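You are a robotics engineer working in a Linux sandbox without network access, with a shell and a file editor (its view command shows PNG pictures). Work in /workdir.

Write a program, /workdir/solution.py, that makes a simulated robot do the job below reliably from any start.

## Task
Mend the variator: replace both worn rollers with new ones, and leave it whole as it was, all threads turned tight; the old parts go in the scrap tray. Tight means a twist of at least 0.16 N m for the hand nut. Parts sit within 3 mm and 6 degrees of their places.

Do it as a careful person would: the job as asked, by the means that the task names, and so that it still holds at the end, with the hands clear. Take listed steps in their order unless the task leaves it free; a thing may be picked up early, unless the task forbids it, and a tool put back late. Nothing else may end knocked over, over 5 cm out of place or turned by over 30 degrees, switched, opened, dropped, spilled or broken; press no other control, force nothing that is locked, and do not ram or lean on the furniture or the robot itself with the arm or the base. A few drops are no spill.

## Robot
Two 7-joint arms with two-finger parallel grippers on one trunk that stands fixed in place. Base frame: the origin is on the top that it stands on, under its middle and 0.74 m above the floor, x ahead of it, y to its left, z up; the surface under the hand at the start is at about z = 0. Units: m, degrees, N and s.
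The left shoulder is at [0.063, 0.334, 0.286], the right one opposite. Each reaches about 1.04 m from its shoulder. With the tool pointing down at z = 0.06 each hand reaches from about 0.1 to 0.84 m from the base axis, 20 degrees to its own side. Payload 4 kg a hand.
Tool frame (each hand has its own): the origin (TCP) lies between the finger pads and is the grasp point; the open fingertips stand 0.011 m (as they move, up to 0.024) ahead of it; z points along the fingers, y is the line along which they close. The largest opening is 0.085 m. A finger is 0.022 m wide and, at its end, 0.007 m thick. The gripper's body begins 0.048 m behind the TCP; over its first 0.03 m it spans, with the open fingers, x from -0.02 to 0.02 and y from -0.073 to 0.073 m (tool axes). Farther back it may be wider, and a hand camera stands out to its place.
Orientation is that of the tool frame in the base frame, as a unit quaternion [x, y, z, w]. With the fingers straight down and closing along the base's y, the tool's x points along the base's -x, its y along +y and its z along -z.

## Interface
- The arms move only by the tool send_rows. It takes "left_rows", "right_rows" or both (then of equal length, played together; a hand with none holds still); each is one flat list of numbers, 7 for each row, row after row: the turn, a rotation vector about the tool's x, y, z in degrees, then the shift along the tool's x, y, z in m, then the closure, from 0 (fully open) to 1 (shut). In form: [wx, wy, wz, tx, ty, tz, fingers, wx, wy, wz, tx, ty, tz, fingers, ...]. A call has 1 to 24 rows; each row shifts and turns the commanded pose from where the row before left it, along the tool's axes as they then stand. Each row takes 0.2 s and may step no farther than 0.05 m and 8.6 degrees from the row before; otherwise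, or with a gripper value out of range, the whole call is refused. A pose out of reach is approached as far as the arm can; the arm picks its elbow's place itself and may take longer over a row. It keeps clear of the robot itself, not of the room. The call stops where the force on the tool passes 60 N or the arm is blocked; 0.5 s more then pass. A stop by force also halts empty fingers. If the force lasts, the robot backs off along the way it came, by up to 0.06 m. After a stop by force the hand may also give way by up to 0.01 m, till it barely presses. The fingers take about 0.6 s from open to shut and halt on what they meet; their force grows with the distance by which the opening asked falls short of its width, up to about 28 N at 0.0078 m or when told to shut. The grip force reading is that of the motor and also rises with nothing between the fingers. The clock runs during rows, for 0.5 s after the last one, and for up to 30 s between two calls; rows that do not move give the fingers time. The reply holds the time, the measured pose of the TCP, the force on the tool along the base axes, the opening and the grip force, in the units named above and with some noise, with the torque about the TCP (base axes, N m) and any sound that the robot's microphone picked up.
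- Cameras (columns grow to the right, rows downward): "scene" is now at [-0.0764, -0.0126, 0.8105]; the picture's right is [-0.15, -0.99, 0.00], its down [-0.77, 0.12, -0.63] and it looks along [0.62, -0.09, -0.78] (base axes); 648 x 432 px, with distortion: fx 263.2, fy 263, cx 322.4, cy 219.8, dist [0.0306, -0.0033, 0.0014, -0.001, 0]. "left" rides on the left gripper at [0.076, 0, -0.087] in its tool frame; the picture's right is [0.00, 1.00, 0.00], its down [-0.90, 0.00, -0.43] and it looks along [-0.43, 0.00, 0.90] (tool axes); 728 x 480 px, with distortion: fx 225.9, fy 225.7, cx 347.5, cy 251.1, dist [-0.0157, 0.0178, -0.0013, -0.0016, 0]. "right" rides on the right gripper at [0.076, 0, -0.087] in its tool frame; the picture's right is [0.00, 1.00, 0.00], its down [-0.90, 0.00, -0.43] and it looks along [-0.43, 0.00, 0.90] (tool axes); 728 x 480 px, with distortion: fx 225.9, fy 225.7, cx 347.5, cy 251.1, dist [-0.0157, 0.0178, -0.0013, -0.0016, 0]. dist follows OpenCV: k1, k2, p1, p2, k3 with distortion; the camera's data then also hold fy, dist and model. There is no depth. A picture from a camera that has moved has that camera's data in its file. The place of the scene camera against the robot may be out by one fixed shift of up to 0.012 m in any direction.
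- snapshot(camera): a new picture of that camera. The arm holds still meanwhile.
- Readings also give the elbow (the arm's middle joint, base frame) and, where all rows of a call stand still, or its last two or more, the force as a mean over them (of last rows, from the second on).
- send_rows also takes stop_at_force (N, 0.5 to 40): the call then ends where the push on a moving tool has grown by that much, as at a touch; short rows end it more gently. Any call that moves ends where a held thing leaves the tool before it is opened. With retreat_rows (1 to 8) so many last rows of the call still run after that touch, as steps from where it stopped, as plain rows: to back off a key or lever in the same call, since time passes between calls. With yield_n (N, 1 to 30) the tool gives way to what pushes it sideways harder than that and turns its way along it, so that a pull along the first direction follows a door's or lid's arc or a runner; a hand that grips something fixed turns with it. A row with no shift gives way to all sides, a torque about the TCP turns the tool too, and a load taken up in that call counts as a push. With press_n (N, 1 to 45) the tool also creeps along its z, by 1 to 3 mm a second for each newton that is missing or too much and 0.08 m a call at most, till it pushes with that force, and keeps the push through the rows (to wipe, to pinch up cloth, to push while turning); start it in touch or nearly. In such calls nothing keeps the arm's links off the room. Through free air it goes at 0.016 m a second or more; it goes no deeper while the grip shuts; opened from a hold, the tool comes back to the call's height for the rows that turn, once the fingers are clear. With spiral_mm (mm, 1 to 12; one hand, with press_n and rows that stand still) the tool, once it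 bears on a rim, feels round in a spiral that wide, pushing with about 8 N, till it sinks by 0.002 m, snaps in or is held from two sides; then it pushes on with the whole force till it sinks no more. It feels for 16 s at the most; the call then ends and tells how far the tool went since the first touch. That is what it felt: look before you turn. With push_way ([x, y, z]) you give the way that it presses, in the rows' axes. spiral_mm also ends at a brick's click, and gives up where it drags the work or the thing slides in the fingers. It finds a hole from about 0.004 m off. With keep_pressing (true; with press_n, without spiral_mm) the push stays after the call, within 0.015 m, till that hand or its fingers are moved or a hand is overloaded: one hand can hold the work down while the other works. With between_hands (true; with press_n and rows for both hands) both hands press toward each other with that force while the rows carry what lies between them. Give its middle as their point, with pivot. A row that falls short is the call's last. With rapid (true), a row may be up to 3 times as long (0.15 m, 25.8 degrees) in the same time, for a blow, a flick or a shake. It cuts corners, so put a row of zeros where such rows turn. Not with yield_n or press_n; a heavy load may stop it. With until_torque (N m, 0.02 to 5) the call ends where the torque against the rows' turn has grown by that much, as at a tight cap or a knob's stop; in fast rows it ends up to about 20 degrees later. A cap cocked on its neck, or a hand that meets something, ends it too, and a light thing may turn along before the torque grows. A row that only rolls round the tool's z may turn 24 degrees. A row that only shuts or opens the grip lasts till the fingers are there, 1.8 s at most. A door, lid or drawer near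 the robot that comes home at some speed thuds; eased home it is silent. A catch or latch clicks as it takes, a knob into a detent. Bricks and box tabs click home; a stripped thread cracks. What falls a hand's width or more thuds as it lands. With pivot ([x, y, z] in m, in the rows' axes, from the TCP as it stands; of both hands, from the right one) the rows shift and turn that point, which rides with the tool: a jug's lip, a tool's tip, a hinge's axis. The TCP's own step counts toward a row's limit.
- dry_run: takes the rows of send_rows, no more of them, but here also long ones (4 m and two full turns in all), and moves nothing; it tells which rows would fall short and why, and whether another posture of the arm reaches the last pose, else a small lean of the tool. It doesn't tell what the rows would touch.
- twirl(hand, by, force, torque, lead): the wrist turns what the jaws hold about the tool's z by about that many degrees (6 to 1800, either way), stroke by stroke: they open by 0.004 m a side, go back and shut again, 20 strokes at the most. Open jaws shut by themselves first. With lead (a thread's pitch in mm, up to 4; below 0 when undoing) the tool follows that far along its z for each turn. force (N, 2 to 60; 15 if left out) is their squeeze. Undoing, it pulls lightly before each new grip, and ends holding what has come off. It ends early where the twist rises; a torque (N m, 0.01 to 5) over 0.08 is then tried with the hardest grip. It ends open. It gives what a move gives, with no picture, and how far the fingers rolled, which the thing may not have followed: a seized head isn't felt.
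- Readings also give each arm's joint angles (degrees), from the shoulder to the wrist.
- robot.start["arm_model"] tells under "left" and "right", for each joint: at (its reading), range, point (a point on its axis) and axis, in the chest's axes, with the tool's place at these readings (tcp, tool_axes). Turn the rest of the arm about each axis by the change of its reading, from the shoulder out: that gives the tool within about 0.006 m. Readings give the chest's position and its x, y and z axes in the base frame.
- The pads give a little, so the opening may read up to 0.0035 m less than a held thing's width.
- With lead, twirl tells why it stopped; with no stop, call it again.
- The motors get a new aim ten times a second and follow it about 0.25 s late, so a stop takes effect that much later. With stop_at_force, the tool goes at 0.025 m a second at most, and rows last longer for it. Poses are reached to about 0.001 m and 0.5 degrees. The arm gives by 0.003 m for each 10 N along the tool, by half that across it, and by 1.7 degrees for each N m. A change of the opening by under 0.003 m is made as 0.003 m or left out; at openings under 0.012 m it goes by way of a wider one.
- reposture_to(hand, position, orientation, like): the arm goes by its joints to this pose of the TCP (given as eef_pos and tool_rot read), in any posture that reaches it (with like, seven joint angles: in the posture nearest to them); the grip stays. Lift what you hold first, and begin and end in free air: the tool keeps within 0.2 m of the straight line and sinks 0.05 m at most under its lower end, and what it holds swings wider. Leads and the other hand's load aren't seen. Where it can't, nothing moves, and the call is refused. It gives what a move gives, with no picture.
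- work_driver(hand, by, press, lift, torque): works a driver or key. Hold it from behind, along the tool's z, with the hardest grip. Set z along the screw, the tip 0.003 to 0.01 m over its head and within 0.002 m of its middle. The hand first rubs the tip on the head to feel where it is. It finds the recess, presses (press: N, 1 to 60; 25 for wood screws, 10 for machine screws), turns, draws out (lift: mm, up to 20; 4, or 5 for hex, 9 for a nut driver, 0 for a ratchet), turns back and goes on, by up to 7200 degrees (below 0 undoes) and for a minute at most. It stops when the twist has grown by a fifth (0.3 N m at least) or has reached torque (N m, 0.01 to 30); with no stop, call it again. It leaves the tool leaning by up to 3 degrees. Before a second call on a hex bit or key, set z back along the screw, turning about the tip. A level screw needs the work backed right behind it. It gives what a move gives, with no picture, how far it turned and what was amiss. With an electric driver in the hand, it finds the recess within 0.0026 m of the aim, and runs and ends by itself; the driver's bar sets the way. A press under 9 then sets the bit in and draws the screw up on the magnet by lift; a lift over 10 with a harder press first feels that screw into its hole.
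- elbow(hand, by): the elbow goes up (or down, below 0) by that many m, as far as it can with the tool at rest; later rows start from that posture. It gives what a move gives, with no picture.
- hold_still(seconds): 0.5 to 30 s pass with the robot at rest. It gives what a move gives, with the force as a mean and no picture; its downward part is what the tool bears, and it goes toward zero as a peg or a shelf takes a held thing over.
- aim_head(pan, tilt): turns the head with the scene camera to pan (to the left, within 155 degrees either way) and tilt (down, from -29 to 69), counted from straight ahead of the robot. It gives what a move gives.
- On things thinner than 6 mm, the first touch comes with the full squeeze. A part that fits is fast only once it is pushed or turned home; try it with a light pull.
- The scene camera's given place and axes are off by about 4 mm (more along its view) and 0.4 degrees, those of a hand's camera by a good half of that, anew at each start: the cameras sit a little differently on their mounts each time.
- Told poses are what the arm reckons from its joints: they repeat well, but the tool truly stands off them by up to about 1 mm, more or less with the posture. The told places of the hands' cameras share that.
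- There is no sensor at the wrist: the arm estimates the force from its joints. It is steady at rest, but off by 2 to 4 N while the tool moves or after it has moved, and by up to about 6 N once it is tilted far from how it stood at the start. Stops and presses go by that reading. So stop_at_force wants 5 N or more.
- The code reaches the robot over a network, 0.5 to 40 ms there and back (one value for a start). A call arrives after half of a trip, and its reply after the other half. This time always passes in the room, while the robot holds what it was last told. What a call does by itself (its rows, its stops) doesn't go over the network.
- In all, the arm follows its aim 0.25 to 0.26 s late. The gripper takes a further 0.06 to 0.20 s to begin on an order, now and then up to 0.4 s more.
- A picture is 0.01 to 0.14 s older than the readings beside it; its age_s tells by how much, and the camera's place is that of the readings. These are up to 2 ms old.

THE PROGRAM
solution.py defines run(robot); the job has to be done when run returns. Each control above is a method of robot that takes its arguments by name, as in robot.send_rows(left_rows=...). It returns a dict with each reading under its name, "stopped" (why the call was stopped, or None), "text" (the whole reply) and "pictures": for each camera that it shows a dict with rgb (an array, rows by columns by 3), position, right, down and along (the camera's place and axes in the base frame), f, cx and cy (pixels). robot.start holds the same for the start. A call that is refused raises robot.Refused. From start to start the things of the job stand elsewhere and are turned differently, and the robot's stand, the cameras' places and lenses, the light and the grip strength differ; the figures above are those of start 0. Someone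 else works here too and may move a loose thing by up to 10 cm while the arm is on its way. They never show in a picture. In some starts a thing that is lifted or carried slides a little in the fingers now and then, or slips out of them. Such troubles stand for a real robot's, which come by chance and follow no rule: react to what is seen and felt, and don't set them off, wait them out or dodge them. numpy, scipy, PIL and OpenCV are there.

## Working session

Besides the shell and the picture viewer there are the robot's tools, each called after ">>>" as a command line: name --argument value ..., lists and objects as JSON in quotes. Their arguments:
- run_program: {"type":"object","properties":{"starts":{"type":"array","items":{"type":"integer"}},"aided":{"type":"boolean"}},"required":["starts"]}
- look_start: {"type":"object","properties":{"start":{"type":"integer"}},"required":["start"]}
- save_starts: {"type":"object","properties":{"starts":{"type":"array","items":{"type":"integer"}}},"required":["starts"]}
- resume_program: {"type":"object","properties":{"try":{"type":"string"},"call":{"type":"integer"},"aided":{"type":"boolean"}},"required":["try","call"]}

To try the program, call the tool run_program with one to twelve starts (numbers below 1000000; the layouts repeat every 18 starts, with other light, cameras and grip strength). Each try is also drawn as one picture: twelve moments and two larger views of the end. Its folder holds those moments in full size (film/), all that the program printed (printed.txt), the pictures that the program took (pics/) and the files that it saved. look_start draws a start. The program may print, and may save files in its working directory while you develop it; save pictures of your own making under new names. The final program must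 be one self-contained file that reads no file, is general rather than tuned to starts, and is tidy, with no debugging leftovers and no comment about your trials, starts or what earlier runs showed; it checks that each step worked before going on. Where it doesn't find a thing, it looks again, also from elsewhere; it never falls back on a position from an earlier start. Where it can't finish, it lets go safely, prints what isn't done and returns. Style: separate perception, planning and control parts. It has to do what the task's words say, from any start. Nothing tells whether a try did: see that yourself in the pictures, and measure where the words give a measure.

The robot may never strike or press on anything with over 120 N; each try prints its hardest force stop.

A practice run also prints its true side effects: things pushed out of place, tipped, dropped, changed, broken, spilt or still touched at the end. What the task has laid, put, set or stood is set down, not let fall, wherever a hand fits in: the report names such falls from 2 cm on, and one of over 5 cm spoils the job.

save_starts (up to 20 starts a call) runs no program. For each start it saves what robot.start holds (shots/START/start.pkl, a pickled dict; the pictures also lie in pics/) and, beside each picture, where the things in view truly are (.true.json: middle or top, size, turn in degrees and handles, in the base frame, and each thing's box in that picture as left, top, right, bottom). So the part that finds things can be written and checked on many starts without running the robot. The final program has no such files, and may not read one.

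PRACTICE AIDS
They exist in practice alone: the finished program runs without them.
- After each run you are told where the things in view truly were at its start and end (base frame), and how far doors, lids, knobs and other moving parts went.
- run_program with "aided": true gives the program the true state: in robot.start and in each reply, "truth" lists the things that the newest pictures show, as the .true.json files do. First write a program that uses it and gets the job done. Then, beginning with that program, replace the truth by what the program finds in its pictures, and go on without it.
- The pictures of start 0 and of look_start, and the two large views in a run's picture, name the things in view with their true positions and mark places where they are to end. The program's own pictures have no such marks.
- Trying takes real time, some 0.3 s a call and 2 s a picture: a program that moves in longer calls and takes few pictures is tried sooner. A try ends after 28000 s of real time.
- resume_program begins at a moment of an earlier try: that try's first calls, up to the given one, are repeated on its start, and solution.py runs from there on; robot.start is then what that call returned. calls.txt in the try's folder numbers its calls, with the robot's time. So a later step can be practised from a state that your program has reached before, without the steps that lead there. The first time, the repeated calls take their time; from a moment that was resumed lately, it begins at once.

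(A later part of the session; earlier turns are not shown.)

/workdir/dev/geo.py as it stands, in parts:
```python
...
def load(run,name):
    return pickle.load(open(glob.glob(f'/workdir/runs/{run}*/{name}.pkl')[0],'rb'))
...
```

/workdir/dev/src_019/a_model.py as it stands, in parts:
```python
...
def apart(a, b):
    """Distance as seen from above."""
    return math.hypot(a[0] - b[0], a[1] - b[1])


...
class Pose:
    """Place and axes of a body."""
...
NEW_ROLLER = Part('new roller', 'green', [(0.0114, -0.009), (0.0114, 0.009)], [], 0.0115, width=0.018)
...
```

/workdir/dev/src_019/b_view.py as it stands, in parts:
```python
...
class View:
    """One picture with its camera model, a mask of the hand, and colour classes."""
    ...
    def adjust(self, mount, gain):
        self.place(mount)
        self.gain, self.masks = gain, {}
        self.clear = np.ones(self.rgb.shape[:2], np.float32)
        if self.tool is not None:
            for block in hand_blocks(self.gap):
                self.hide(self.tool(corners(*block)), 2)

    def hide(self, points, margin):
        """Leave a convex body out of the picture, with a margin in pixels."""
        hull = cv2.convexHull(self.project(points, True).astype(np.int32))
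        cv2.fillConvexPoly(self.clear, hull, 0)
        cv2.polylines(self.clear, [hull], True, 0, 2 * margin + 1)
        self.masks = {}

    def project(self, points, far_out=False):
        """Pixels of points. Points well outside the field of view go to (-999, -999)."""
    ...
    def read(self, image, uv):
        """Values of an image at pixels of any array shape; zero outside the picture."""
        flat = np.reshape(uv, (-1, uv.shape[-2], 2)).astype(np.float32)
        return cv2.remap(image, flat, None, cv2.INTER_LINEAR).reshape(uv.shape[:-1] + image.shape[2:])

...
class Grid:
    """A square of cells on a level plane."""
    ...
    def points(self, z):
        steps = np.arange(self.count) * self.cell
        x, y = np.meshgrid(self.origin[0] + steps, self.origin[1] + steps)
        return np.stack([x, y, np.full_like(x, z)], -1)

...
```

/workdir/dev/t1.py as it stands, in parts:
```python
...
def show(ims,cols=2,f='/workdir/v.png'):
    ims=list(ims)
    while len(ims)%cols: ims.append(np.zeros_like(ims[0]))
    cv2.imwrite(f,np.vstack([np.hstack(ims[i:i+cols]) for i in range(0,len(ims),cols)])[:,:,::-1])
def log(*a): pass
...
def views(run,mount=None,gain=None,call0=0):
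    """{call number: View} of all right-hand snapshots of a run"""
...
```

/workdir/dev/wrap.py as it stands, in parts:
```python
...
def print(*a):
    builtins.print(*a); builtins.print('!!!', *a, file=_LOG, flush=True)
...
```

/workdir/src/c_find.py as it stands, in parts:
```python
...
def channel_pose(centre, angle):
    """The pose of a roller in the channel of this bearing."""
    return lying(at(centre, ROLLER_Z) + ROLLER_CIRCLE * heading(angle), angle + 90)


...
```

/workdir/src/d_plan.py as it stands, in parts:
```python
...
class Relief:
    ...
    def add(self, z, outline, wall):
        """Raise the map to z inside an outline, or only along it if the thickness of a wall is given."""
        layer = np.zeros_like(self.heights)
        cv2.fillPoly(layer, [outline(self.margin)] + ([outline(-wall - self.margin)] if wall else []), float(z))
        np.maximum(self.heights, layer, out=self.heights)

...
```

```bash
cd /workdir; sed -n '/=== step 5/,$p' runs/021_start5/log.txt | grep "INJ\|!!!\|pick\|T worn\|===\|channels\|blobs worn\|search\|tray" | cut -c1-230 | head -60
```

```text
=== step 5 put the worn rollers in the scrap tray (after call 69)
      T worn roller [489, -198, 93] yaw 60.0 tilt 3
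      T worn roller [452, -263, 93] yaw -120.0 tilt 3
    blobs worn roller []
    channels [472.0, -231.0] -0.25 29.75 [n w n n w n] []
77 173.5 send 10  [506.8, -194.3, 170.2] y-119.9 g0.0 F[1.9, -1.1, 0.3] Tz-0.18 j-26,29  INJECTED drop of worn roller over the pulley
!!! Trying again: the worn roller slipped out of the fingers.
      T worn roller [490, -196, 97] yaw 65.0 tilt 42
      T worn roller [451, -262, 93] yaw -123.0 tilt 3
    blobs worn roller [[<[490.4, -197.7, 103.2] ax[8.6, -17.8] sp-61.7> 0.7255] [<[420.4, -190.4, 122.2] ax[-22.9, -52.4] sp-105.9> 0.1455]]
    channels [472.4, -231.0] -2.5 27.5 [n None n n w n] [<[490.4, -197.7, 103.2] ax[8.6, -17.8] sp-61.7>]
    pick worn roller <[490.4, -197.7, 103.2] ax[8.6, -17.8] sp-61.7> G(T<[490.4, -197.7, 117.8] y-130.0 l0.0> cost=27)
    blobs worn roller [[<[491.5, -197.1, 101.7] ax[-11.8, 10.0] sp120.9> 0.7647]]
    pick worn roller <[491.5, -197.1, 101.7] ax[-11.8, 10.0] sp120.9> G(T<[491.5, -197.1, 117.8] y-80.0 l0.0> cost=25)
      T worn roller [720, -83, 95] yaw -35.0 tilt 41
      T worn roller [451, -262, 93] yaw -122.0 tilt 3
    tray score 0.9172 0.9098
    tray <[741.5, -80.8, 8.9] ax[0.0, -0.0] sp-0.3> [<[693.4, -97.8, 23.9] ax[57.3, -0.3] sp-0.3>]
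    blobs worn roller []
    channels [472.0, -230.9] -2.25 27.75 [n None n n w n] []
102 207.2 send 10  [434.9, -255.6, 174.8] y-122.4 g0.0 F[1.0, 0.0, -0.3] Tz-0.14 j-24,35  INJECTED drop of worn roller over the pulley
!!! Trying again: the worn roller slipped out of the fingers.
      T worn roller [427, -255, 91] yaw -122.0 tilt 90
    blobs worn roller [[<[436.1, -249.9, 105.1] ax[43.1, -37.7] sp128.1> 0.4516]]
    channels [472.2, -230.9] -2.25 27.75 [n None n n None n] []
=== step 6 fit the new rollers (after call 106)
    blobs worn roller [[<[436.2, -249.6, 105.2] ax[42.0, -38.7] sp132.5> 0.4839]]
    channels [472.2, -230.8] -2.25 27.75 [n None n n None n] []
    pick new roller <[587.4, -159.0, 20.4] ax[-53.5, -20.6] sp68.4> G(T<[586.4, -156.5, 41.9] y-69.0 l-7.0> cost=10)
      T worn roller [734, -81, 25] yaw -49.0 tilt 52
    pick new roller <[587.3, -158.5, 20.4] ax[53.4, 20.7] sp21.9> G(T<[586.3, -156.0, 41.9] y-68.9 l-7.0> cost=7)
    blobs worn roller [[<[436.9, -248.1, 104.2] ax[-22.3, -40.5] sp-118.7> 0.4848]]
    channels [472.4, -230.9] -2.25 27.75 [n None n n None n] []
      T worn roller [425, -250, 91] yaw -128.0 tilt 90
    blobs worn roller []
    channels [472.8, -230.8] -8.5 21.5 [n n n n None n] []
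    pick new roller <[665.8, -306.8, 20.3] ax[-37.5, 43.3] sp-43.6> G(T<[665.8, -306.8, 42.0] y-139.1 l0.0> cost=1)
    pick new roller <[665.6, -305.4, 20.4] ax[40.5, -40.5] sp-78.4> G(T<[665.6, -305.4, 42.0] y-135.0 l0.0> cost=0)
    blobs worn roller [[<[428.4, -250.8, 93.3] ax[47.2, -32.4] sp163.0> 0.4865]]
    channels [472.6, -231.1] -8.75 21.25 [n n n n None n] []
131 242.3 send 10  [439.6, -269.0, 168.6] y-128.8 g0.0 F[1.4, -0.3, -0.3] Tz-0.12 j-22,32  INJECTED drop of new roller over the pulley
!!! Trying again: the new roller slipped out of the fingers.
    blobs worn roller [[<[432.9, -248.0, 93.4] ax[-8.0, 56.6] sp-83.6> 0.52]]
    channels [472.9, -230.6] -8.75 21.25 [n n n n n n] [<[432.9, -248.0, 93.4] ax[-8.0, 56.6] sp-83.6>]
```

```bash
cd /workdir; sed -n '/=== step 5/,$p' runs/021_start4/log.txt | grep "INJ\|!!!\|pick\|T worn\|===\|channels\|search" | cut -c1-170 | head -90
```

```text
=== step 5 put the worn rollers in the scrap tray (after call 69)
      T worn roller [539, -198, 93] yaw 60.0 tilt 3
      T worn roller [501, -263, 93] yaw -120.0 tilt 3
    channels [519.0, -230.0] -0.5 29.5 [n w n n w n] []
77 170.4 send 10  [554.6, -204.1, 166.2] y-120.5 g0.0 F[-0.8, -1.3, 0.6] Tz0.02 j-17,36  INJECTED drop of worn roller over the pulley
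!!! Trying again: the worn roller slipped out of the fingers.
      T worn roller [556, -209, 101] yaw 91.0 tilt 45
    channels [518.7, -230.3] -0.25 29.75 [n None n n w n] []
87 181.9 send 10  [505.7, -273.0, 174.0] y-120.4 g0.0 F[-0.3, -2.9, 1.8] Tz-0.04 j-18,43  INJECTED drop of worn roller over the pulley
!!! Trying again: the worn roller slipped out of the fingers.
      T worn roller [498, -264, 97] yaw -129.0 tilt 52
    channels [518.3, -230.0] -1 29 [n None n n None n] [<[497.4, -262.6, 103.8] ax[21.6, -2.9] sp-0.8>]
    pick worn roller <[497.4, -262.6, 103.8] ax[21.6, -2.9] sp-0.8> G(T<[497.4, -262.6, 117.8] y-160.0 l0.0> cost=25)
    pick worn roller <[497.2, -264.3, 103.1] ax[16.8, -8.4] sp3.3> G(T<[497.2, -264.3, 117.8] y-160.0 l0.0> cost=26)
      T worn roller [803, -82, 92] yaw -150.0 tilt 55
    channels [517.9, -230.5] -0.75 29.25 [n None n n None n] [<[556.7, -208.1, 91.2] ax[33.7, 3.3] sp-0.2>]
    pick worn roller <[556.7, -208.1, 91.2] ax[33.7, 3.3] sp-0.2> G(T<[556.1, -211.2, 120.0] y-100.0 l-14.0> cost=62)
    pick worn roller <[554.7, -210.3, 95.1] ax[46.9, 17.4] sp-148.9> G(T<[554.7, -210.5, 119.8] y-100.0 l-7.0> cost=58)
      T worn roller [761, -80, 109] yaw 12.0 tilt 56
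      T worn roller [796, -77, 22] yaw -146.0 tilt 90
    channels [518.2, -230.5] -0.5 29.5 [n None n n None n] []
=== step 6 fit the new rollers (after call 120)
    channels [518.0, -230.6] -0.5 29.5 [n None n n None n] []
    pick new roller <[649.6, -221.4, 20.3] ax[-48.3, 30.9] sp-43.1> G(T<[651.1, -219.2, 41.9] y-122.6 l-7.0> cost=10)
    pick new roller <[650.3, -221.5, 20.4] ax[49.7, -28.5] sp-35.5> G(T<[651.6, -219.2, 41.9] y-119.8 l-7.0> cost=7)
    channels [518.4, -230.0] -0.5 29.5 [n None n n None n] []
131 243.3 send 10  [534.3, -188.4, 171.2] y-120.7 g0.0 F[-0.3, -2.0, 0.8] Tz-0.09 j-15,35  INJECTED drop of new roller over the pulley
!!! Trying again: the new roller slipped out of the fingers.
    channels [518.7, -230.0] -0.75 29.25 [None None n n None n] [<[554.9, -216.6, 106.0] ax[-57.1, -5.1] sp-72.6>]
    pick new roller <[554.9, -216.6, 106.0] ax[-57.1, -5.1] sp-72.6> G(T<[554.9, -216.6, 117.8] y-170.0 l0.0> cost=24)
    pick new roller <[557.6, -216.6, 106.5] ax[-56.4, -3.6] sp3.5> G(T<[557.6, -216.6, 117.8] y-170.0 l0.0> cost=24)
!!! Trying again: the fingers did not get hold of the new roller.
    channels [518.0, -230.5] -0.5 29.5 [None None n n None n] [<[554.0, -218.1, 105.9] ax[-57.0, -5.3] sp-61.7>]
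    pick new roller <[554.0, -218.1, 105.9] ax[-57.0, -5.3] sp-61.7> G(T<[554.0, -218.1, 117.8] y-160.0 l0.0> cost=27)
    pick new roller <[556.4, -217.4, 104.9] ax[55.2, 3.4] sp0.1> G(T<[556.4, -217.4, 117.8] y-160.0 l0.0> cost=28)
!!! Trying again: the fingers did not get hold of the new roller.
    channels [518.4, -230.6] -0.75 29.25 [None None n n None n] [<[554.7, -218.2, 106.0] ax[-57.3, -0.6] sp-17.7>]
    pick new roller <[554.7, -218.2, 106.0] ax[-57.3, -0.6] sp-17.7> G(T<[551.7, -218.2, 117.8] y-180.0 l0.0> cost=26)
    pick new roller <[556.7, -215.3, 103.3] ax[-3.1, 57.2] sp-75.2> G(T<[556.7, -215.3, 117.8] y-180.0 l0.0> cost=13)
!!! Trying again: the fingers did not get hold of the new roller.
    channels [518.3, -230.4] -0.75 29.25 [None None n n None n] [<[554.4, -217.4, 105.3] ax[48.6, -9.1] sp1.2>]
    pick new roller <[554.4, -217.4, 105.3] ax[48.6, -9.1] sp1.2> G(T<[554.4, -217.4, 117.8] y-120.0 l0.0> cost=31)
    pick new roller <[556.6, -227.8, 111.1] ax[-57.3, -0.3] sp48.8> G(T<[556.6, -227.8, 117.8] y-200.0 l0.0> cost=30)
!!! Trying again: the fingers did not get hold of the new roller.
    channels [517.8, -230.9] -0.5 29.5 [None None n n None n] [<[552.9, -228.1, 105.0] ax[-57.3, 0.8] sp-155.5>]
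    pick new roller <[552.9, -228.1, 105.0] ax[-57.3, 0.8] sp-155.5> G(T<[549.9, -227.6, 117.8] y-190.0 l0.0> cost=31)
    pick new roller <[557.0, -223.8, 106.9] ax[-56.6, 1.1] sp2.2> G(T<[557.0, -223.8, 117.8] y-130.0 l0.0> cost=33)
!!! Trying again: the fingers did not get hold of the new roller.
    channels [518.7, -230.5] -1.5 28.5 [None None n n None n] [<[556.8, -217.8, 105.1] ax[53.7, -3.7] sp1.9>]
    pick new roller <[556.8, -217.8, 105.1] ax[53.7, -3.7] sp1.9> G(T<[556.8, -217.8, 117.8] y-120.0 l0.0> cost=29)
    pick new roller <[558.7, -217.4, 106.6] ax[56.1, 6.6] sp24.7> G(T<[558.7, -217.4, 117.8] y-150.0 l0.0> cost=31)
!!! Trying again: the fingers did not get hold of the new roller.
    channels [518.4, -230.2] -2 28 [None None n n None n] [<[555.5, -217.5, 105.8] ax[-57.2, -2.2] sp-38.2>]
    pick new roller <[555.5, -217.5, 105.8] ax[-57.2, -2.2] sp-38.2> G(T<[555.5, -217.5, 117.8] y-120.0 l0.0> cost=30)
    pick new roller <[557.0, -218.5, 105.7] ax[-56.5, 4.1] sp168.8> G(T<[557.0, -218.5, 117.8] y-120.0 l0.0> cost=28)
!!! Trying again: the fingers did not get hold of the new roller.
    channels [519.0, -229.8] -4.25 25.75 [None None n n None n] [<[555.2, -219.0, 106.1] ax[-56.1, 10.2] sp173.9>]
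    pick new roller <[555.2, -219.0, 106.1] ax[-56.1, 10.2] sp173.9> G(T<[552.3, -218.4, 117.8] y-190.0 l0.0> cost=28)
    pick new roller <[557.1, -213.4, 106.1] ax[-57.0, 3.4] sp-162.0> G(T<[557.1, -213.4, 117.8] y-110.0 l0.0> cost=23)
    pick new roller <[622.4, -122.8, 20.4] ax[-19.6, -53.8] sp-110.0> G(T<[622.4, -122.8, 42.1] y-200.0 l0.0> cost=4)
      T worn roller [753, -82, 24] yaw -141.0 tilt 101
    pick new roller <[568.3, -226.5, 103.8] ax[-24.9, 7.0] sp178.9> G(T<[562.6, -228.6, 117.8] y-160.0 l0.0> cost=65)
    pick new roller <[556.0, -232.8, 105.3] ax[6.6, 56.8] sp64.3> G(T<[556.0, -232.8, 117.8] y-180.0 l0.0> cost=17)
    channels [517.8, -231.3] -4.25 25.75 [None None n n None n] []
221 347.4 send 10  [567.2, -236.7, 172.6] y-184.4 g0.0 F[-0.1, 0.2, 1.4] Tz-0.19 j9,-10  INJECTED drop of new roller over the pulley
!!! Trying again: the new roller slipped out of the fingers.
    channels [518.2, -231.1] -4.25 25.75 [None None n n None n] [<[559.0, -211.4, 93.2] ax[24.4, -33.0] sp-54.4>]
    pick new roller <[559.0, -211.4, 93.2] ax[24.4, -33.0] sp-54.4> G(T<[559.0, -211.4, 117.8] y-140.0 l0.0> cost=33)
    pick new roller <[557.3, -212.0, 94.9] ax[24.1, -32.1] sp-54.1> G(T<[557.3, -212.0, 117.8] y-140.0 l0.0> cost=33)
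    pick new roller <[691.9, -238.4, 20.4] ax[48.1, 31.1] sp15.2> G(T<[691.9, -238.4, 42.1] y-57.1 l0.0> cost=4)
    pick new roller <[696.6, -235.2, 20.4] ax[47.8, 31.6] sp29.6> G(T<[696.6, -235.2, 42.0] y-56.5 l0.0> cost=0)
    channels [518.3, -230.0] -4.25 25.75 [None None n n None n] []
244 381.4 send 10  [560.9, -209.3, 172.9] y-184.4 g0.0 F[-0.3, -1.6, 1.4] Tz-0.23 j9,-13  INJECTED drop of new roller over the pulley
!!! Trying again: the new roller slipped out of the fingers.
    channels [517.7, -230.9] -4.25 25.75 [None None n n None n] [<[523.1, -179.0, 93.3] ax[39.5, -41.5] sp172.0>]
    pick new roller <[523.1, -179.0, 93.3] ax[39.5, -41.5] sp172.0> G(T<[523.9, -176.8, 121.2] y-110.0 l-27.0> cost=72)
    pick new roller <[523.1, -179.3, 93.5] ax[38.0, -42.7] sp-74.2> G(T<[523.9, -177.2, 121.1] y-110.0 l-27.0> cost=72)
    pick new roller <[664.4, -158.8, 20.4] ax[53.9, -19.5] sp-20.0> G(T<[664.4, -158.8, 42.1] y-110.0 l0.0> cost=0)
    pick new roller <[664.0, -159.9, 20.4] ax[-53.0, 21.9] sp158.5> G(T<[664.0, -159.9, 42.1] y-112.4 l0.0> cost=0)
    channels [519.0, -231.1] -5 25 [None None n n None n] []
    channels [518.7, -231.5] -5 25 [n None n n None n] []
    pick new roller <[623.5, -131.5, 17.9] ax[0.3, 0.4] sp-2.6> G(T<[631.1, -136.8, 36.2] y-215.0 l-27.0> cost=102)
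    pick new roller <[622.5, -131.2, 18.1] ax[0.1, 0.0] sp-1.0> G(T<[630.1, -136.6, 36.3] y-215.0 l-27.0> cost=100)
    pick new roller <[634.8, -146.7, 20.4] ax[24.2, -52.0] sp-65.1> G(T<[634.8, -146.7, 42.1] y-155.1 l0.0> cost=5)
    pick new roller <[635.4, -150.3, 20.3] ax[24.5, -51.8] sp-72.0> G(T<[635.4, -150.3, 42.0] y-154.7 l0.0> cost=0)
    channels [519.2, -231.1] -5 25 [n None n n None n] []
    channels [518.9, -231.2] -5 25 [n n n n None n] []
    pick new roller <[676.5, -104.6, 18.0] ax[0.2, -0.6] sp0.1> G(T<[668.9, -99.2, 36.2] y-35.0 l-27.0> cost=104)
    pick new roller <[676.8, -104.0, 18.1] ax[-0.1, 0.0] sp1.9> G(T<[669.2, -98.7, 36.3] y-35.0 l-27.0> cost=100)
    pick new roller <[670.2, -99.0, 20.4] ax[-5.1, -57.1] sp-95.1> G(T<[670.2, -99.0, 42.1] y-185.1 l0.0> cost=5)
```

```bash
cd /workdir; cat > dev/mkstray.py <<'E'
exec(open('/workdir/dev/t1.py').read())
import re
out=[]
for d in sorted(glob.glob('/workdir/runs/01[6-9]_*')+glob.glob('/workdir/runs/02*')):
    run=d.split('/')[-1]
    try: V=views(run)
    except Exception as e: print(run,e); continue
    last=None; info=None; seen=set()
    for l in open(d+'/log.txt'):
        m=re.match(r'(\d+) snap',l)
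        if m: last=int(m.group(1))
        m=re.match(r'\s+channels \[(\S+), (\S+)\] (\S+) \S+ \[(.*?)\]',l)
        kind=None
        if m: info=(np.array([float(m.group(1)),float(m.group(2))])/1000,float(m.group(3)),m.group(4).split()); kind='read'
        elif info and re.match(r'\s+pick \w+ roller',l) and last not in seen and apart(V[last].camera.p,info[0])<0.08 and V[last].camera.p[2]>0.24: kind='pick'
        if kind and last in V:
            seen.add(last); v=V[last]; t=v.truth; t=t.get('things',t) if isinstance(t,dict) else t
            if not t: continue
            rs=[(x['name'],np.array(x['centre']),x.get('tilt'),x.get('yaw')) for x in t if 'roller' in x['name'] and apart(x['centre'],info[0])<0.072 and 0.08<x['centre'][2]<0.125]
            v.smooth=None; v.masks={}; v.truth=None; v.clear=None; v.rgb=cv2.imencode('.png',v.rgb)[1]
            out.append(dict(run=run,k=last,kind=kind,view={k:(vars(x) if isinstance(x,Pose) else x) for k,x in vars(v).items()},info=info,rs=rs))
pickle.dump(out,open('/workdir/dev/stray.pkl','wb')); print(len(out))
E
python dev/mkstray.py
```

```text
598
```

```bash
cd /workdir; cat > dev/sbench.py <<'E'
exec(open('/workdir/dev/t1.py').read())
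D=pickle.load(open('/workdir/dev/stray.pkl','rb'))
def mk(d):
    v=View.__new__(View); vars(v).update({k:(Pose(**x) if isinstance(x,dict) and 'R' in x else x) for k,x in d['view'].items()})
    v.rgb=cv2.imdecode(v.rgb,1); v.smooth=cv2.GaussianBlur(v.rgb.astype(np.float32),(0,0),0.7)
    cam=v.camera; v.adjust(np.zeros(6),v.gain); v.camera=cam
    return v
def strays_true(d):
    c,spin,ch=d['info']; placed=[channel_pose(c,spin+60*k).p for k in range(6) if ch[k]!='None']
    return [r for r in d['rs'] if all(np.linalg.norm(r[1]-p)>0.006 for p in placed)]
def prep(d):
    v=mk(d); c,spin,ch=d['info']
    for k in range(6):
        if ch[k]!='None': v.hide(channel_pose(c,spin+60*k)(NEW_ROLLER.outline),HIDE)
    return v
HIDE=3
E
cat > dev/pk.py <<'E'
exec(open('/workdir/dev/sbench.py').read())
ims=[]; seen=[]
for d in D:
    st=strays_true(d)
    if d['kind']!='read' or not st: continue
    key=(d['run'],)+tuple(np.round(st[0][1][:2]/0.008))
    if key in seen: continue
    seen.append(key)
    v=prep(d); c=d['info'][0]; g=Grid(st[0][1],0.035,0.0005); uv=v.project(g.points(0.098))
    im=v.read(v.smooth,uv); rgb=im*v.gain+2; sat=1-rgb.min(-1)/rgb.max(-1)
    m=(sat>0.4)*v.read(v.clear,uv)*(np.linalg.norm(g.points(0)[...,:2]-c,axis=-1)<0.066)
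    ims.append(np.hstack([im.clip(0,255).astype(np.uint8),np.dstack([m*255]*3).astype(np.uint8)]))
print(len(ims)); show(ims[:54],6)
E
python dev/pk.py
```

```text
63
```

View /workdir/v.png

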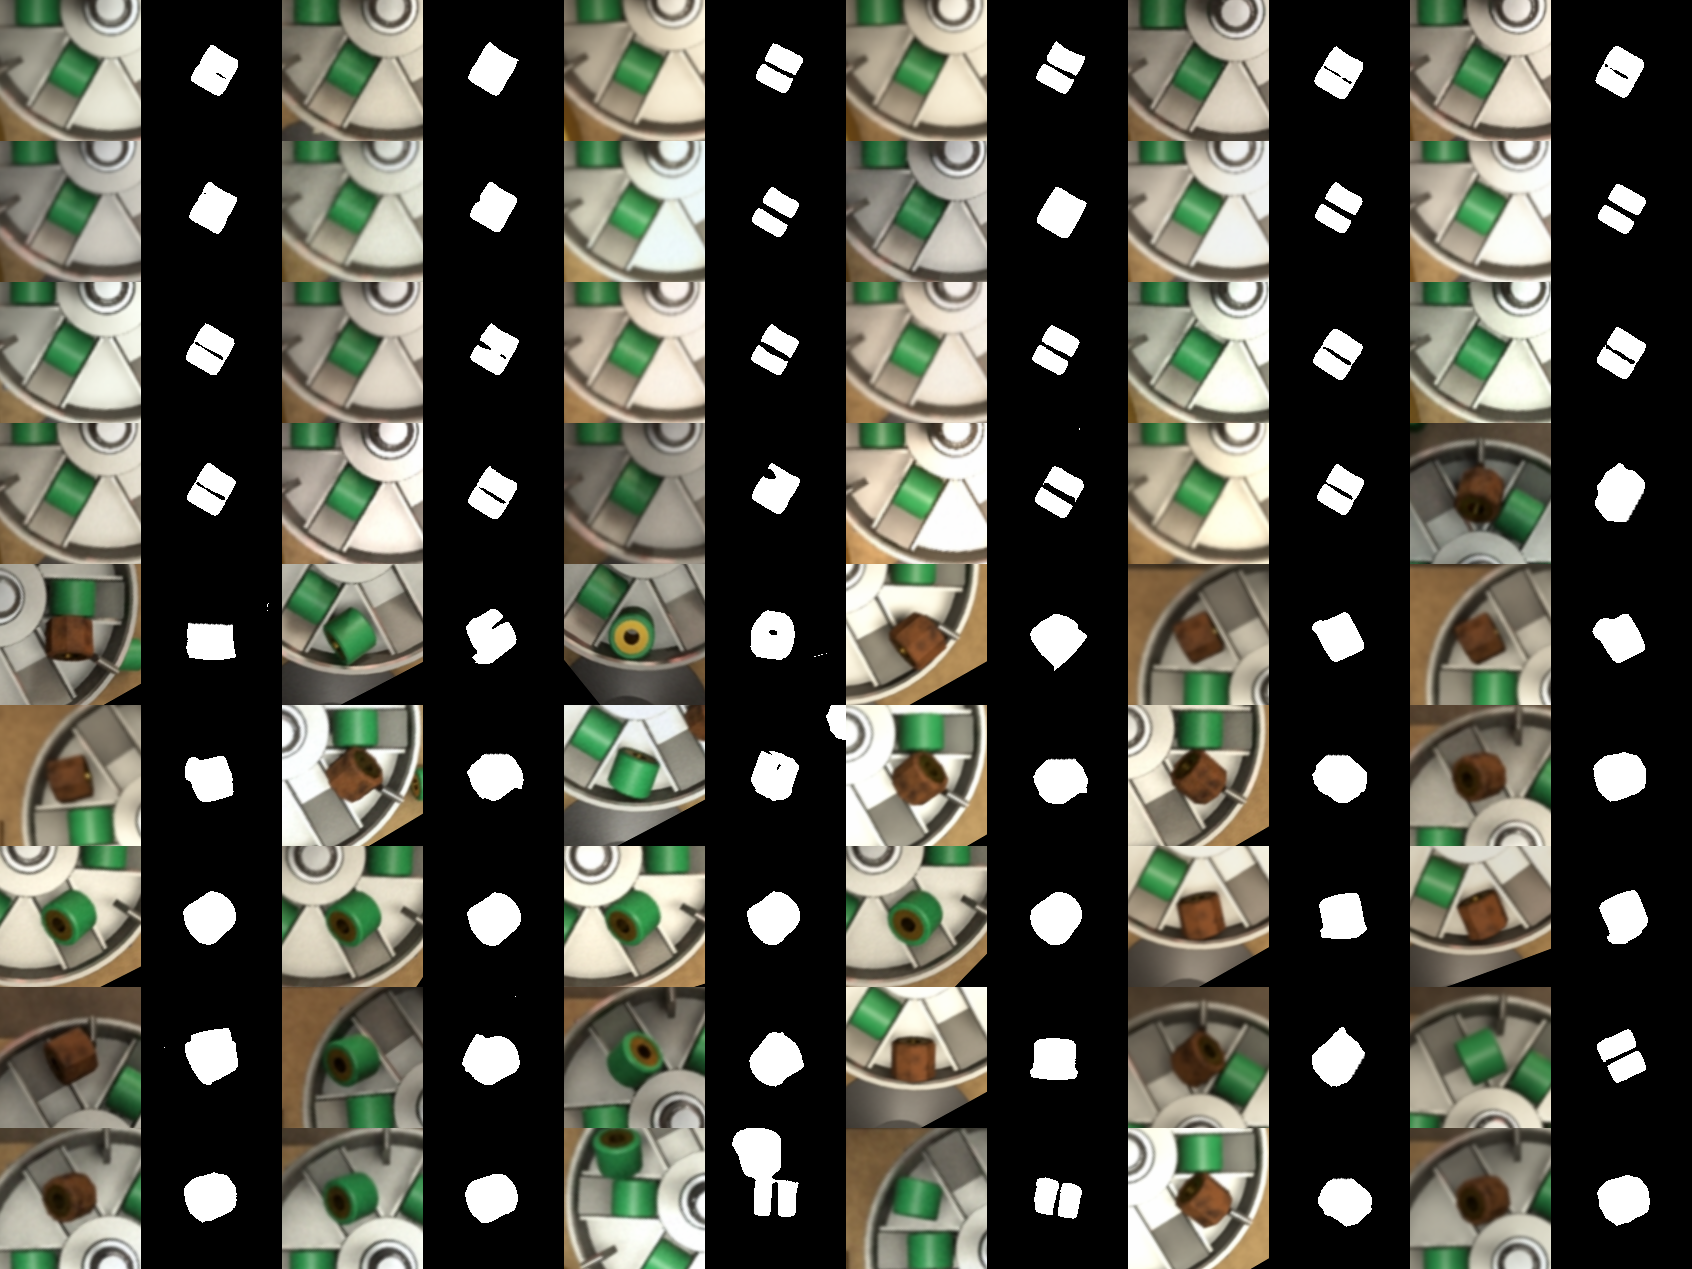

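```bash
cd /workdir; cat > dev/pk.py <<'E'
exec(open('/workdir/dev/sbench.py').read())
n=0
for d in D:
    st=strays_true(d)
    if d['kind']=='read' and st and d['run']<'018' or (st and d['run'][:3]=='019'):
        n+=1
        if n<5 or n>20: print(d['run'],d['k'],d['info'],[(r[0],np.round(r[1]*1000)) for r in st])
E
python dev/pk.py; grep "channels" runs/019_start30/log.txt
```

```text
016_start3 85 (array([ 0.52, -0.23]), 0.0, ['new', 'roller', 'None', 'new', 'roller', 'new', 'roller', 'worn', 'roller', 'new', 'roller']) [('variator roller', array([ 501., -197.,   93.]))]
016_start3 98 (array([ 0.52, -0.23]), 0.0, ['new', 'roller', 'None', 'new', 'roller', 'new', 'roller', 'None', 'new', 'roller']) [('variator roller', array([ 501., -197.,   93.]))]
016_start3 105 (array([ 0.52, -0.23]), 0.0, ['new', 'roller', 'None', 'new', 'roller', 'new', 'roller', 'None', 'new', 'roller']) [('variator roller', array([ 501., -197.,   93.]))]
016_start4 84 (array([ 0.52, -0.23]), 1.0, ['new', 'roller', 'None', 'new', 'roller', 'new', 'roller', 'worn', 'roller', 'new', 'roller']) [('variator roller', array([ 500., -198.,   94.]))]
017_start10 104 (array([ 0.52, -0.23]), -0.25, ['new', 'roller', 'None', 'new', 'roller', 'new', 'roller', 'None', 'new', 'roller']) [('variator roller', array([ 501., -197.,   93.]))]
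017_start11 84 (array([ 0.52, -0.23]), 0.5, ['new', 'roller', 'None', 'new', 'roller', 'new', 'roller', 'worn', 'roller', 'new', 'roller']) [('variator roller', array([ 501., -198.,   93.]))]
017_start11 97 (array([ 0.52, -0.23]), 0.75, ['new', 'roller', 'None', 'new', 'roller', 'new', 'roller', 'None', 'new', 'roller']) [('variator roller', array([ 501., -198.,   93.]))]
017_start11 106 (array([ 0.52, -0.23]), 0.75, ['new', 'roller', 'None', 'new', 'roller', 'new', 'roller', 'None', 'new', 'roller']) [('variator roller', array([ 501., -198.,   93.]))]
017_start12 84 (array([ 0.52, -0.23]), -0.25, ['new', 'roller', 'None', 'new', 'roller', 'new', 'roller', 'worn', 'roller', 'new', 'roller']) [('variator roller', array([ 501., -198.,   93.]))]
017_start12 97 (array([ 0.52, -0.23]), -0.25, ['new', 'roller', 'None', 'new', 'roller', 'new', 'roller', 'None', 'new', 'roller']) [('variator roller', array([ 500., -197.,   94.]))]
017_start12 104 (array([ 0.52, -0.23]), -0.25, ['new', 'roller', 'None', 'new', 'roller', 'new', 'roller', 'None', 'new', 'roller']) [('variator roller', array([ 500., -197.,   94.]))]
017_start14 83 (array([ 0.52, -0.23]), 0.25, ['new', 'roller', 'None', 'new', 'roller', 'new', 'roller', 'worn', 'roller', 'new', 'roller']) [('variator roller', array([ 501., -198.,   93.]))]
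017_start14 96 (array([ 0.52, -0.23]), 0.25, ['new', 'roller', 'None', 'new', 'roller', 'new', 'roller', 'None', 'new', 'roller']) [('variator roller', array([ 501., -198.,   93.]))]
017_start14 103 (array([ 0.52, -0.23]), 0.25, ['new', 'roller', 'None', 'new', 'roller', 'new', 'roller', 'None', 'new', 'roller']) [('variator roller', array([ 501., -198.,   93.]))]
017_start15 84 (array([ 0.52, -0.23]), 0.25, ['new', 'roller', 'None', 'new', 'roller', 'new', 'roller', 'worn', 'roller', 'new', 'roller']) [('variator roller', array([ 501., -198.,   93.]))]
017_start15 97 (array([ 0.52, -0.23]), 0.75, ['new', 'roller', 'None', 'new', 'roller', 'new', 'roller', 'None', 'new', 'roller']) [('variator roller', array([ 501., -198.,   93.]))]
017_start15 104 (array([ 0.52, -0.23]), 0.75, ['new', 'roller', 'None', 'new', 'roller', 'new', 'roller', 'None', 'new', 'roller']) [('variator roller', array([ 501., -198.,   93.]))]
017_start16 82 (array([ 0.52, -0.23]), -0.25, ['new', 'roller', 'None', 'new', 'roller', 'new', 'roller', 'worn', 'roller', 'new', 'roller']) [('variator roller', array([ 500., -198.,   94.]))]
017_start16 95 (array([ 0.52, -0.23]), -1.25, ['new', 'roller', 'None', 'new', 'roller', 'new', 'roller', 'None', 'new', 'roller']) [('variator roller', array([ 500., -196.,   93.]))]
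017_start16 102 (array([ 0.52, -0.23]), -1.25, ['new', 'roller', 'None', 'new', 'roller', 'new', 'roller', 'None', 'new', 'roller']) [('variator roller', array([ 500., -196.,   93.]))]
017_start17 85 (array([ 0.52, -0.23]), 2.75, ['new', 'roller', 'None', 'new', 'roller', 'new', 'roller', 'worn', 'roller', 'new', 'roller']) [('variator roller', array([ 498., -197.,   93.]))]
017_start17 98 (array([ 0.52, -0.23]), 1.25, ['new', 'roller', 'None', 'new', 'roller', 'new', 'roller', 'None', 'new', 'roller']) [('variator roller', array([ 498., -196.,   93.]))]
017_start17 105 (array([ 0.52, -0.23]), 1.5, ['new', 'roller', 'None', 'new', 'roller', 'new', 'roller', 'None', 'new', 'roller']) [('variator roller', array([ 498., -196.,   93.]))]
017_start19 83 (array([ 0.52, -0.23]), -0.25, ['new', 'roller', 'None', 'new', 'roller', 'new', 'roller', 'worn', 'roller', 'new', 'roller']) [('variator roller', array([ 501., -197.,   94.]))]
017_start19 96 (array([ 0.52, -0.23]), 0.0, ['new', 'roller', 'None', 'new', 'roller', 'new', 'roller', 'None', 'new', 'roller']) [('variator roller', array([ 501., -197.,   94.]))]
017_start19 103 (array([ 0.52, -0.23]), -0.25, ['new', 'roller', 'None', 'new', 'roller', 'new', 'roller', 'None', 'new', 'roller']) [('variator roller', array([ 501., -197.,   94.]))]
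017_start20 85 (array([ 0.52, -0.23]), 1.25, ['new', 'roller', 'None', 'new', 'roller', 'new', 'roller', 'worn', 'roller', 'new', 'roller']) [('variator roller', array([ 500., -198.,   93.]))]
017_start20 98 (array([ 0.52, -0.23]), 0.0, ['new', 'roller', 'None', 'new', 'roller', 'new', 'roller', 'None', 'new', 'roller']) [('variator roller', array([ 500., -197.,   93.]))]
017_start20 105 (array([ 0.52, -0.23]), 0.0, ['new', 'roller', 'None', 'new', 'roller', 'new', 'roller', 'None', 'new', 'roller']) [('variator roller', array([ 500., -197.,   93.]))]
017_start21 85 (array([ 0.52, -0.23]), 0.5, ['new', 'roller', 'None', 'new', 'roller', 'new', 'roller', 'worn', 'roller', 'new', 'roller']) [('variator roller', array([ 501., -198.,   93.]))]
017_start21 98 (array([ 0.52, -0.23]), 1.0, ['new', 'roller', 'None', 'new', 'roller', 'new', 'roller', 'None', 'new', 'roller']) [('variator roller', array([ 501., -198.,   93.]))]
017_start21 105 (array([ 0.52, -0.23]), 1.0, ['new', 'roller', 'None', 'new', 'roller', 'new', 'roller', 'None', 'new', 'roller']) [('variator roller', array([ 501., -198.,   93.]))]
017_start22 84 (array([ 0.52, -0.23]), -0.25, ['new', 'roller', 'None', 'new', 'roller', 'new', 'roller', 'worn', 'roller', 'new', 'roller']) [('variator roller', array([ 501., -197.,   93.]))]
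017_start22 98 (array([ 0.52, -0.23]), -0.75, ['new', 'roller', 'None', 'new', 'roller', 'new', 'roller', 'None', 'new', 'roller']) [('variator roller', array([ 501., -197.,   93.]))]
017_start22 105 (array([ 0.52, -0.23]), -0.75, ['new', 'roller', 'None', 'new', 'roller', 'new', 'roller', 'None', 'new', 'roller']) [('variator roller', array([ 501., -197.,   93.]))]
017_start9 84 (array([ 0.52, -0.23]), 0.25, ['new', 'roller', 'None', 'new', 'roller', 'new', 'roller', 'worn', 'roller', 'new', 'roller']) [('variator roller', array([ 501., -198.,   93.]))]
017_start9 97 (array([ 0.52, -0.23]), 0.5, ['new', 'roller', 'None', 'new', 'roller', 'new', 'roller', 'None', 'new', 'roller']) [('variator roller', array([ 501., -198.,   94.]))]
017_start9 104 (array([ 0.52, -0.23]), 0.5, ['new', 'roller', 'None', 'new', 'roller', 'new', 'roller', 'None', 'new', 'roller']) [('variator roller', array([ 501., -198.,   94.]))]
    channels [519.9, -231.5] 0 30 [n w n n w n] []
    channels [520.1, -231.8] 0.25 30.25 [n None n n w n] []
    channels [520.2, -231.8] 0.5 30.5 [n None n n None n] []
    channels [519.8, -231.5] 0.5 30.5 [n None n n None n] []
    channels [519.9, -231.8] 0.5 30.5 [n None n n None n] []
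    channels [520.1, -232.1] 0.25 30.25 [n None n n None n] []
    channels [519.9, -231.7] 0.25 30.25 [n n n n None n] []
    channels [520.1, -231.7] 0.25 30.25 [n n n n None n] []
    channels [519.9, -232.3] 1 31 [n n n n n n] []
```

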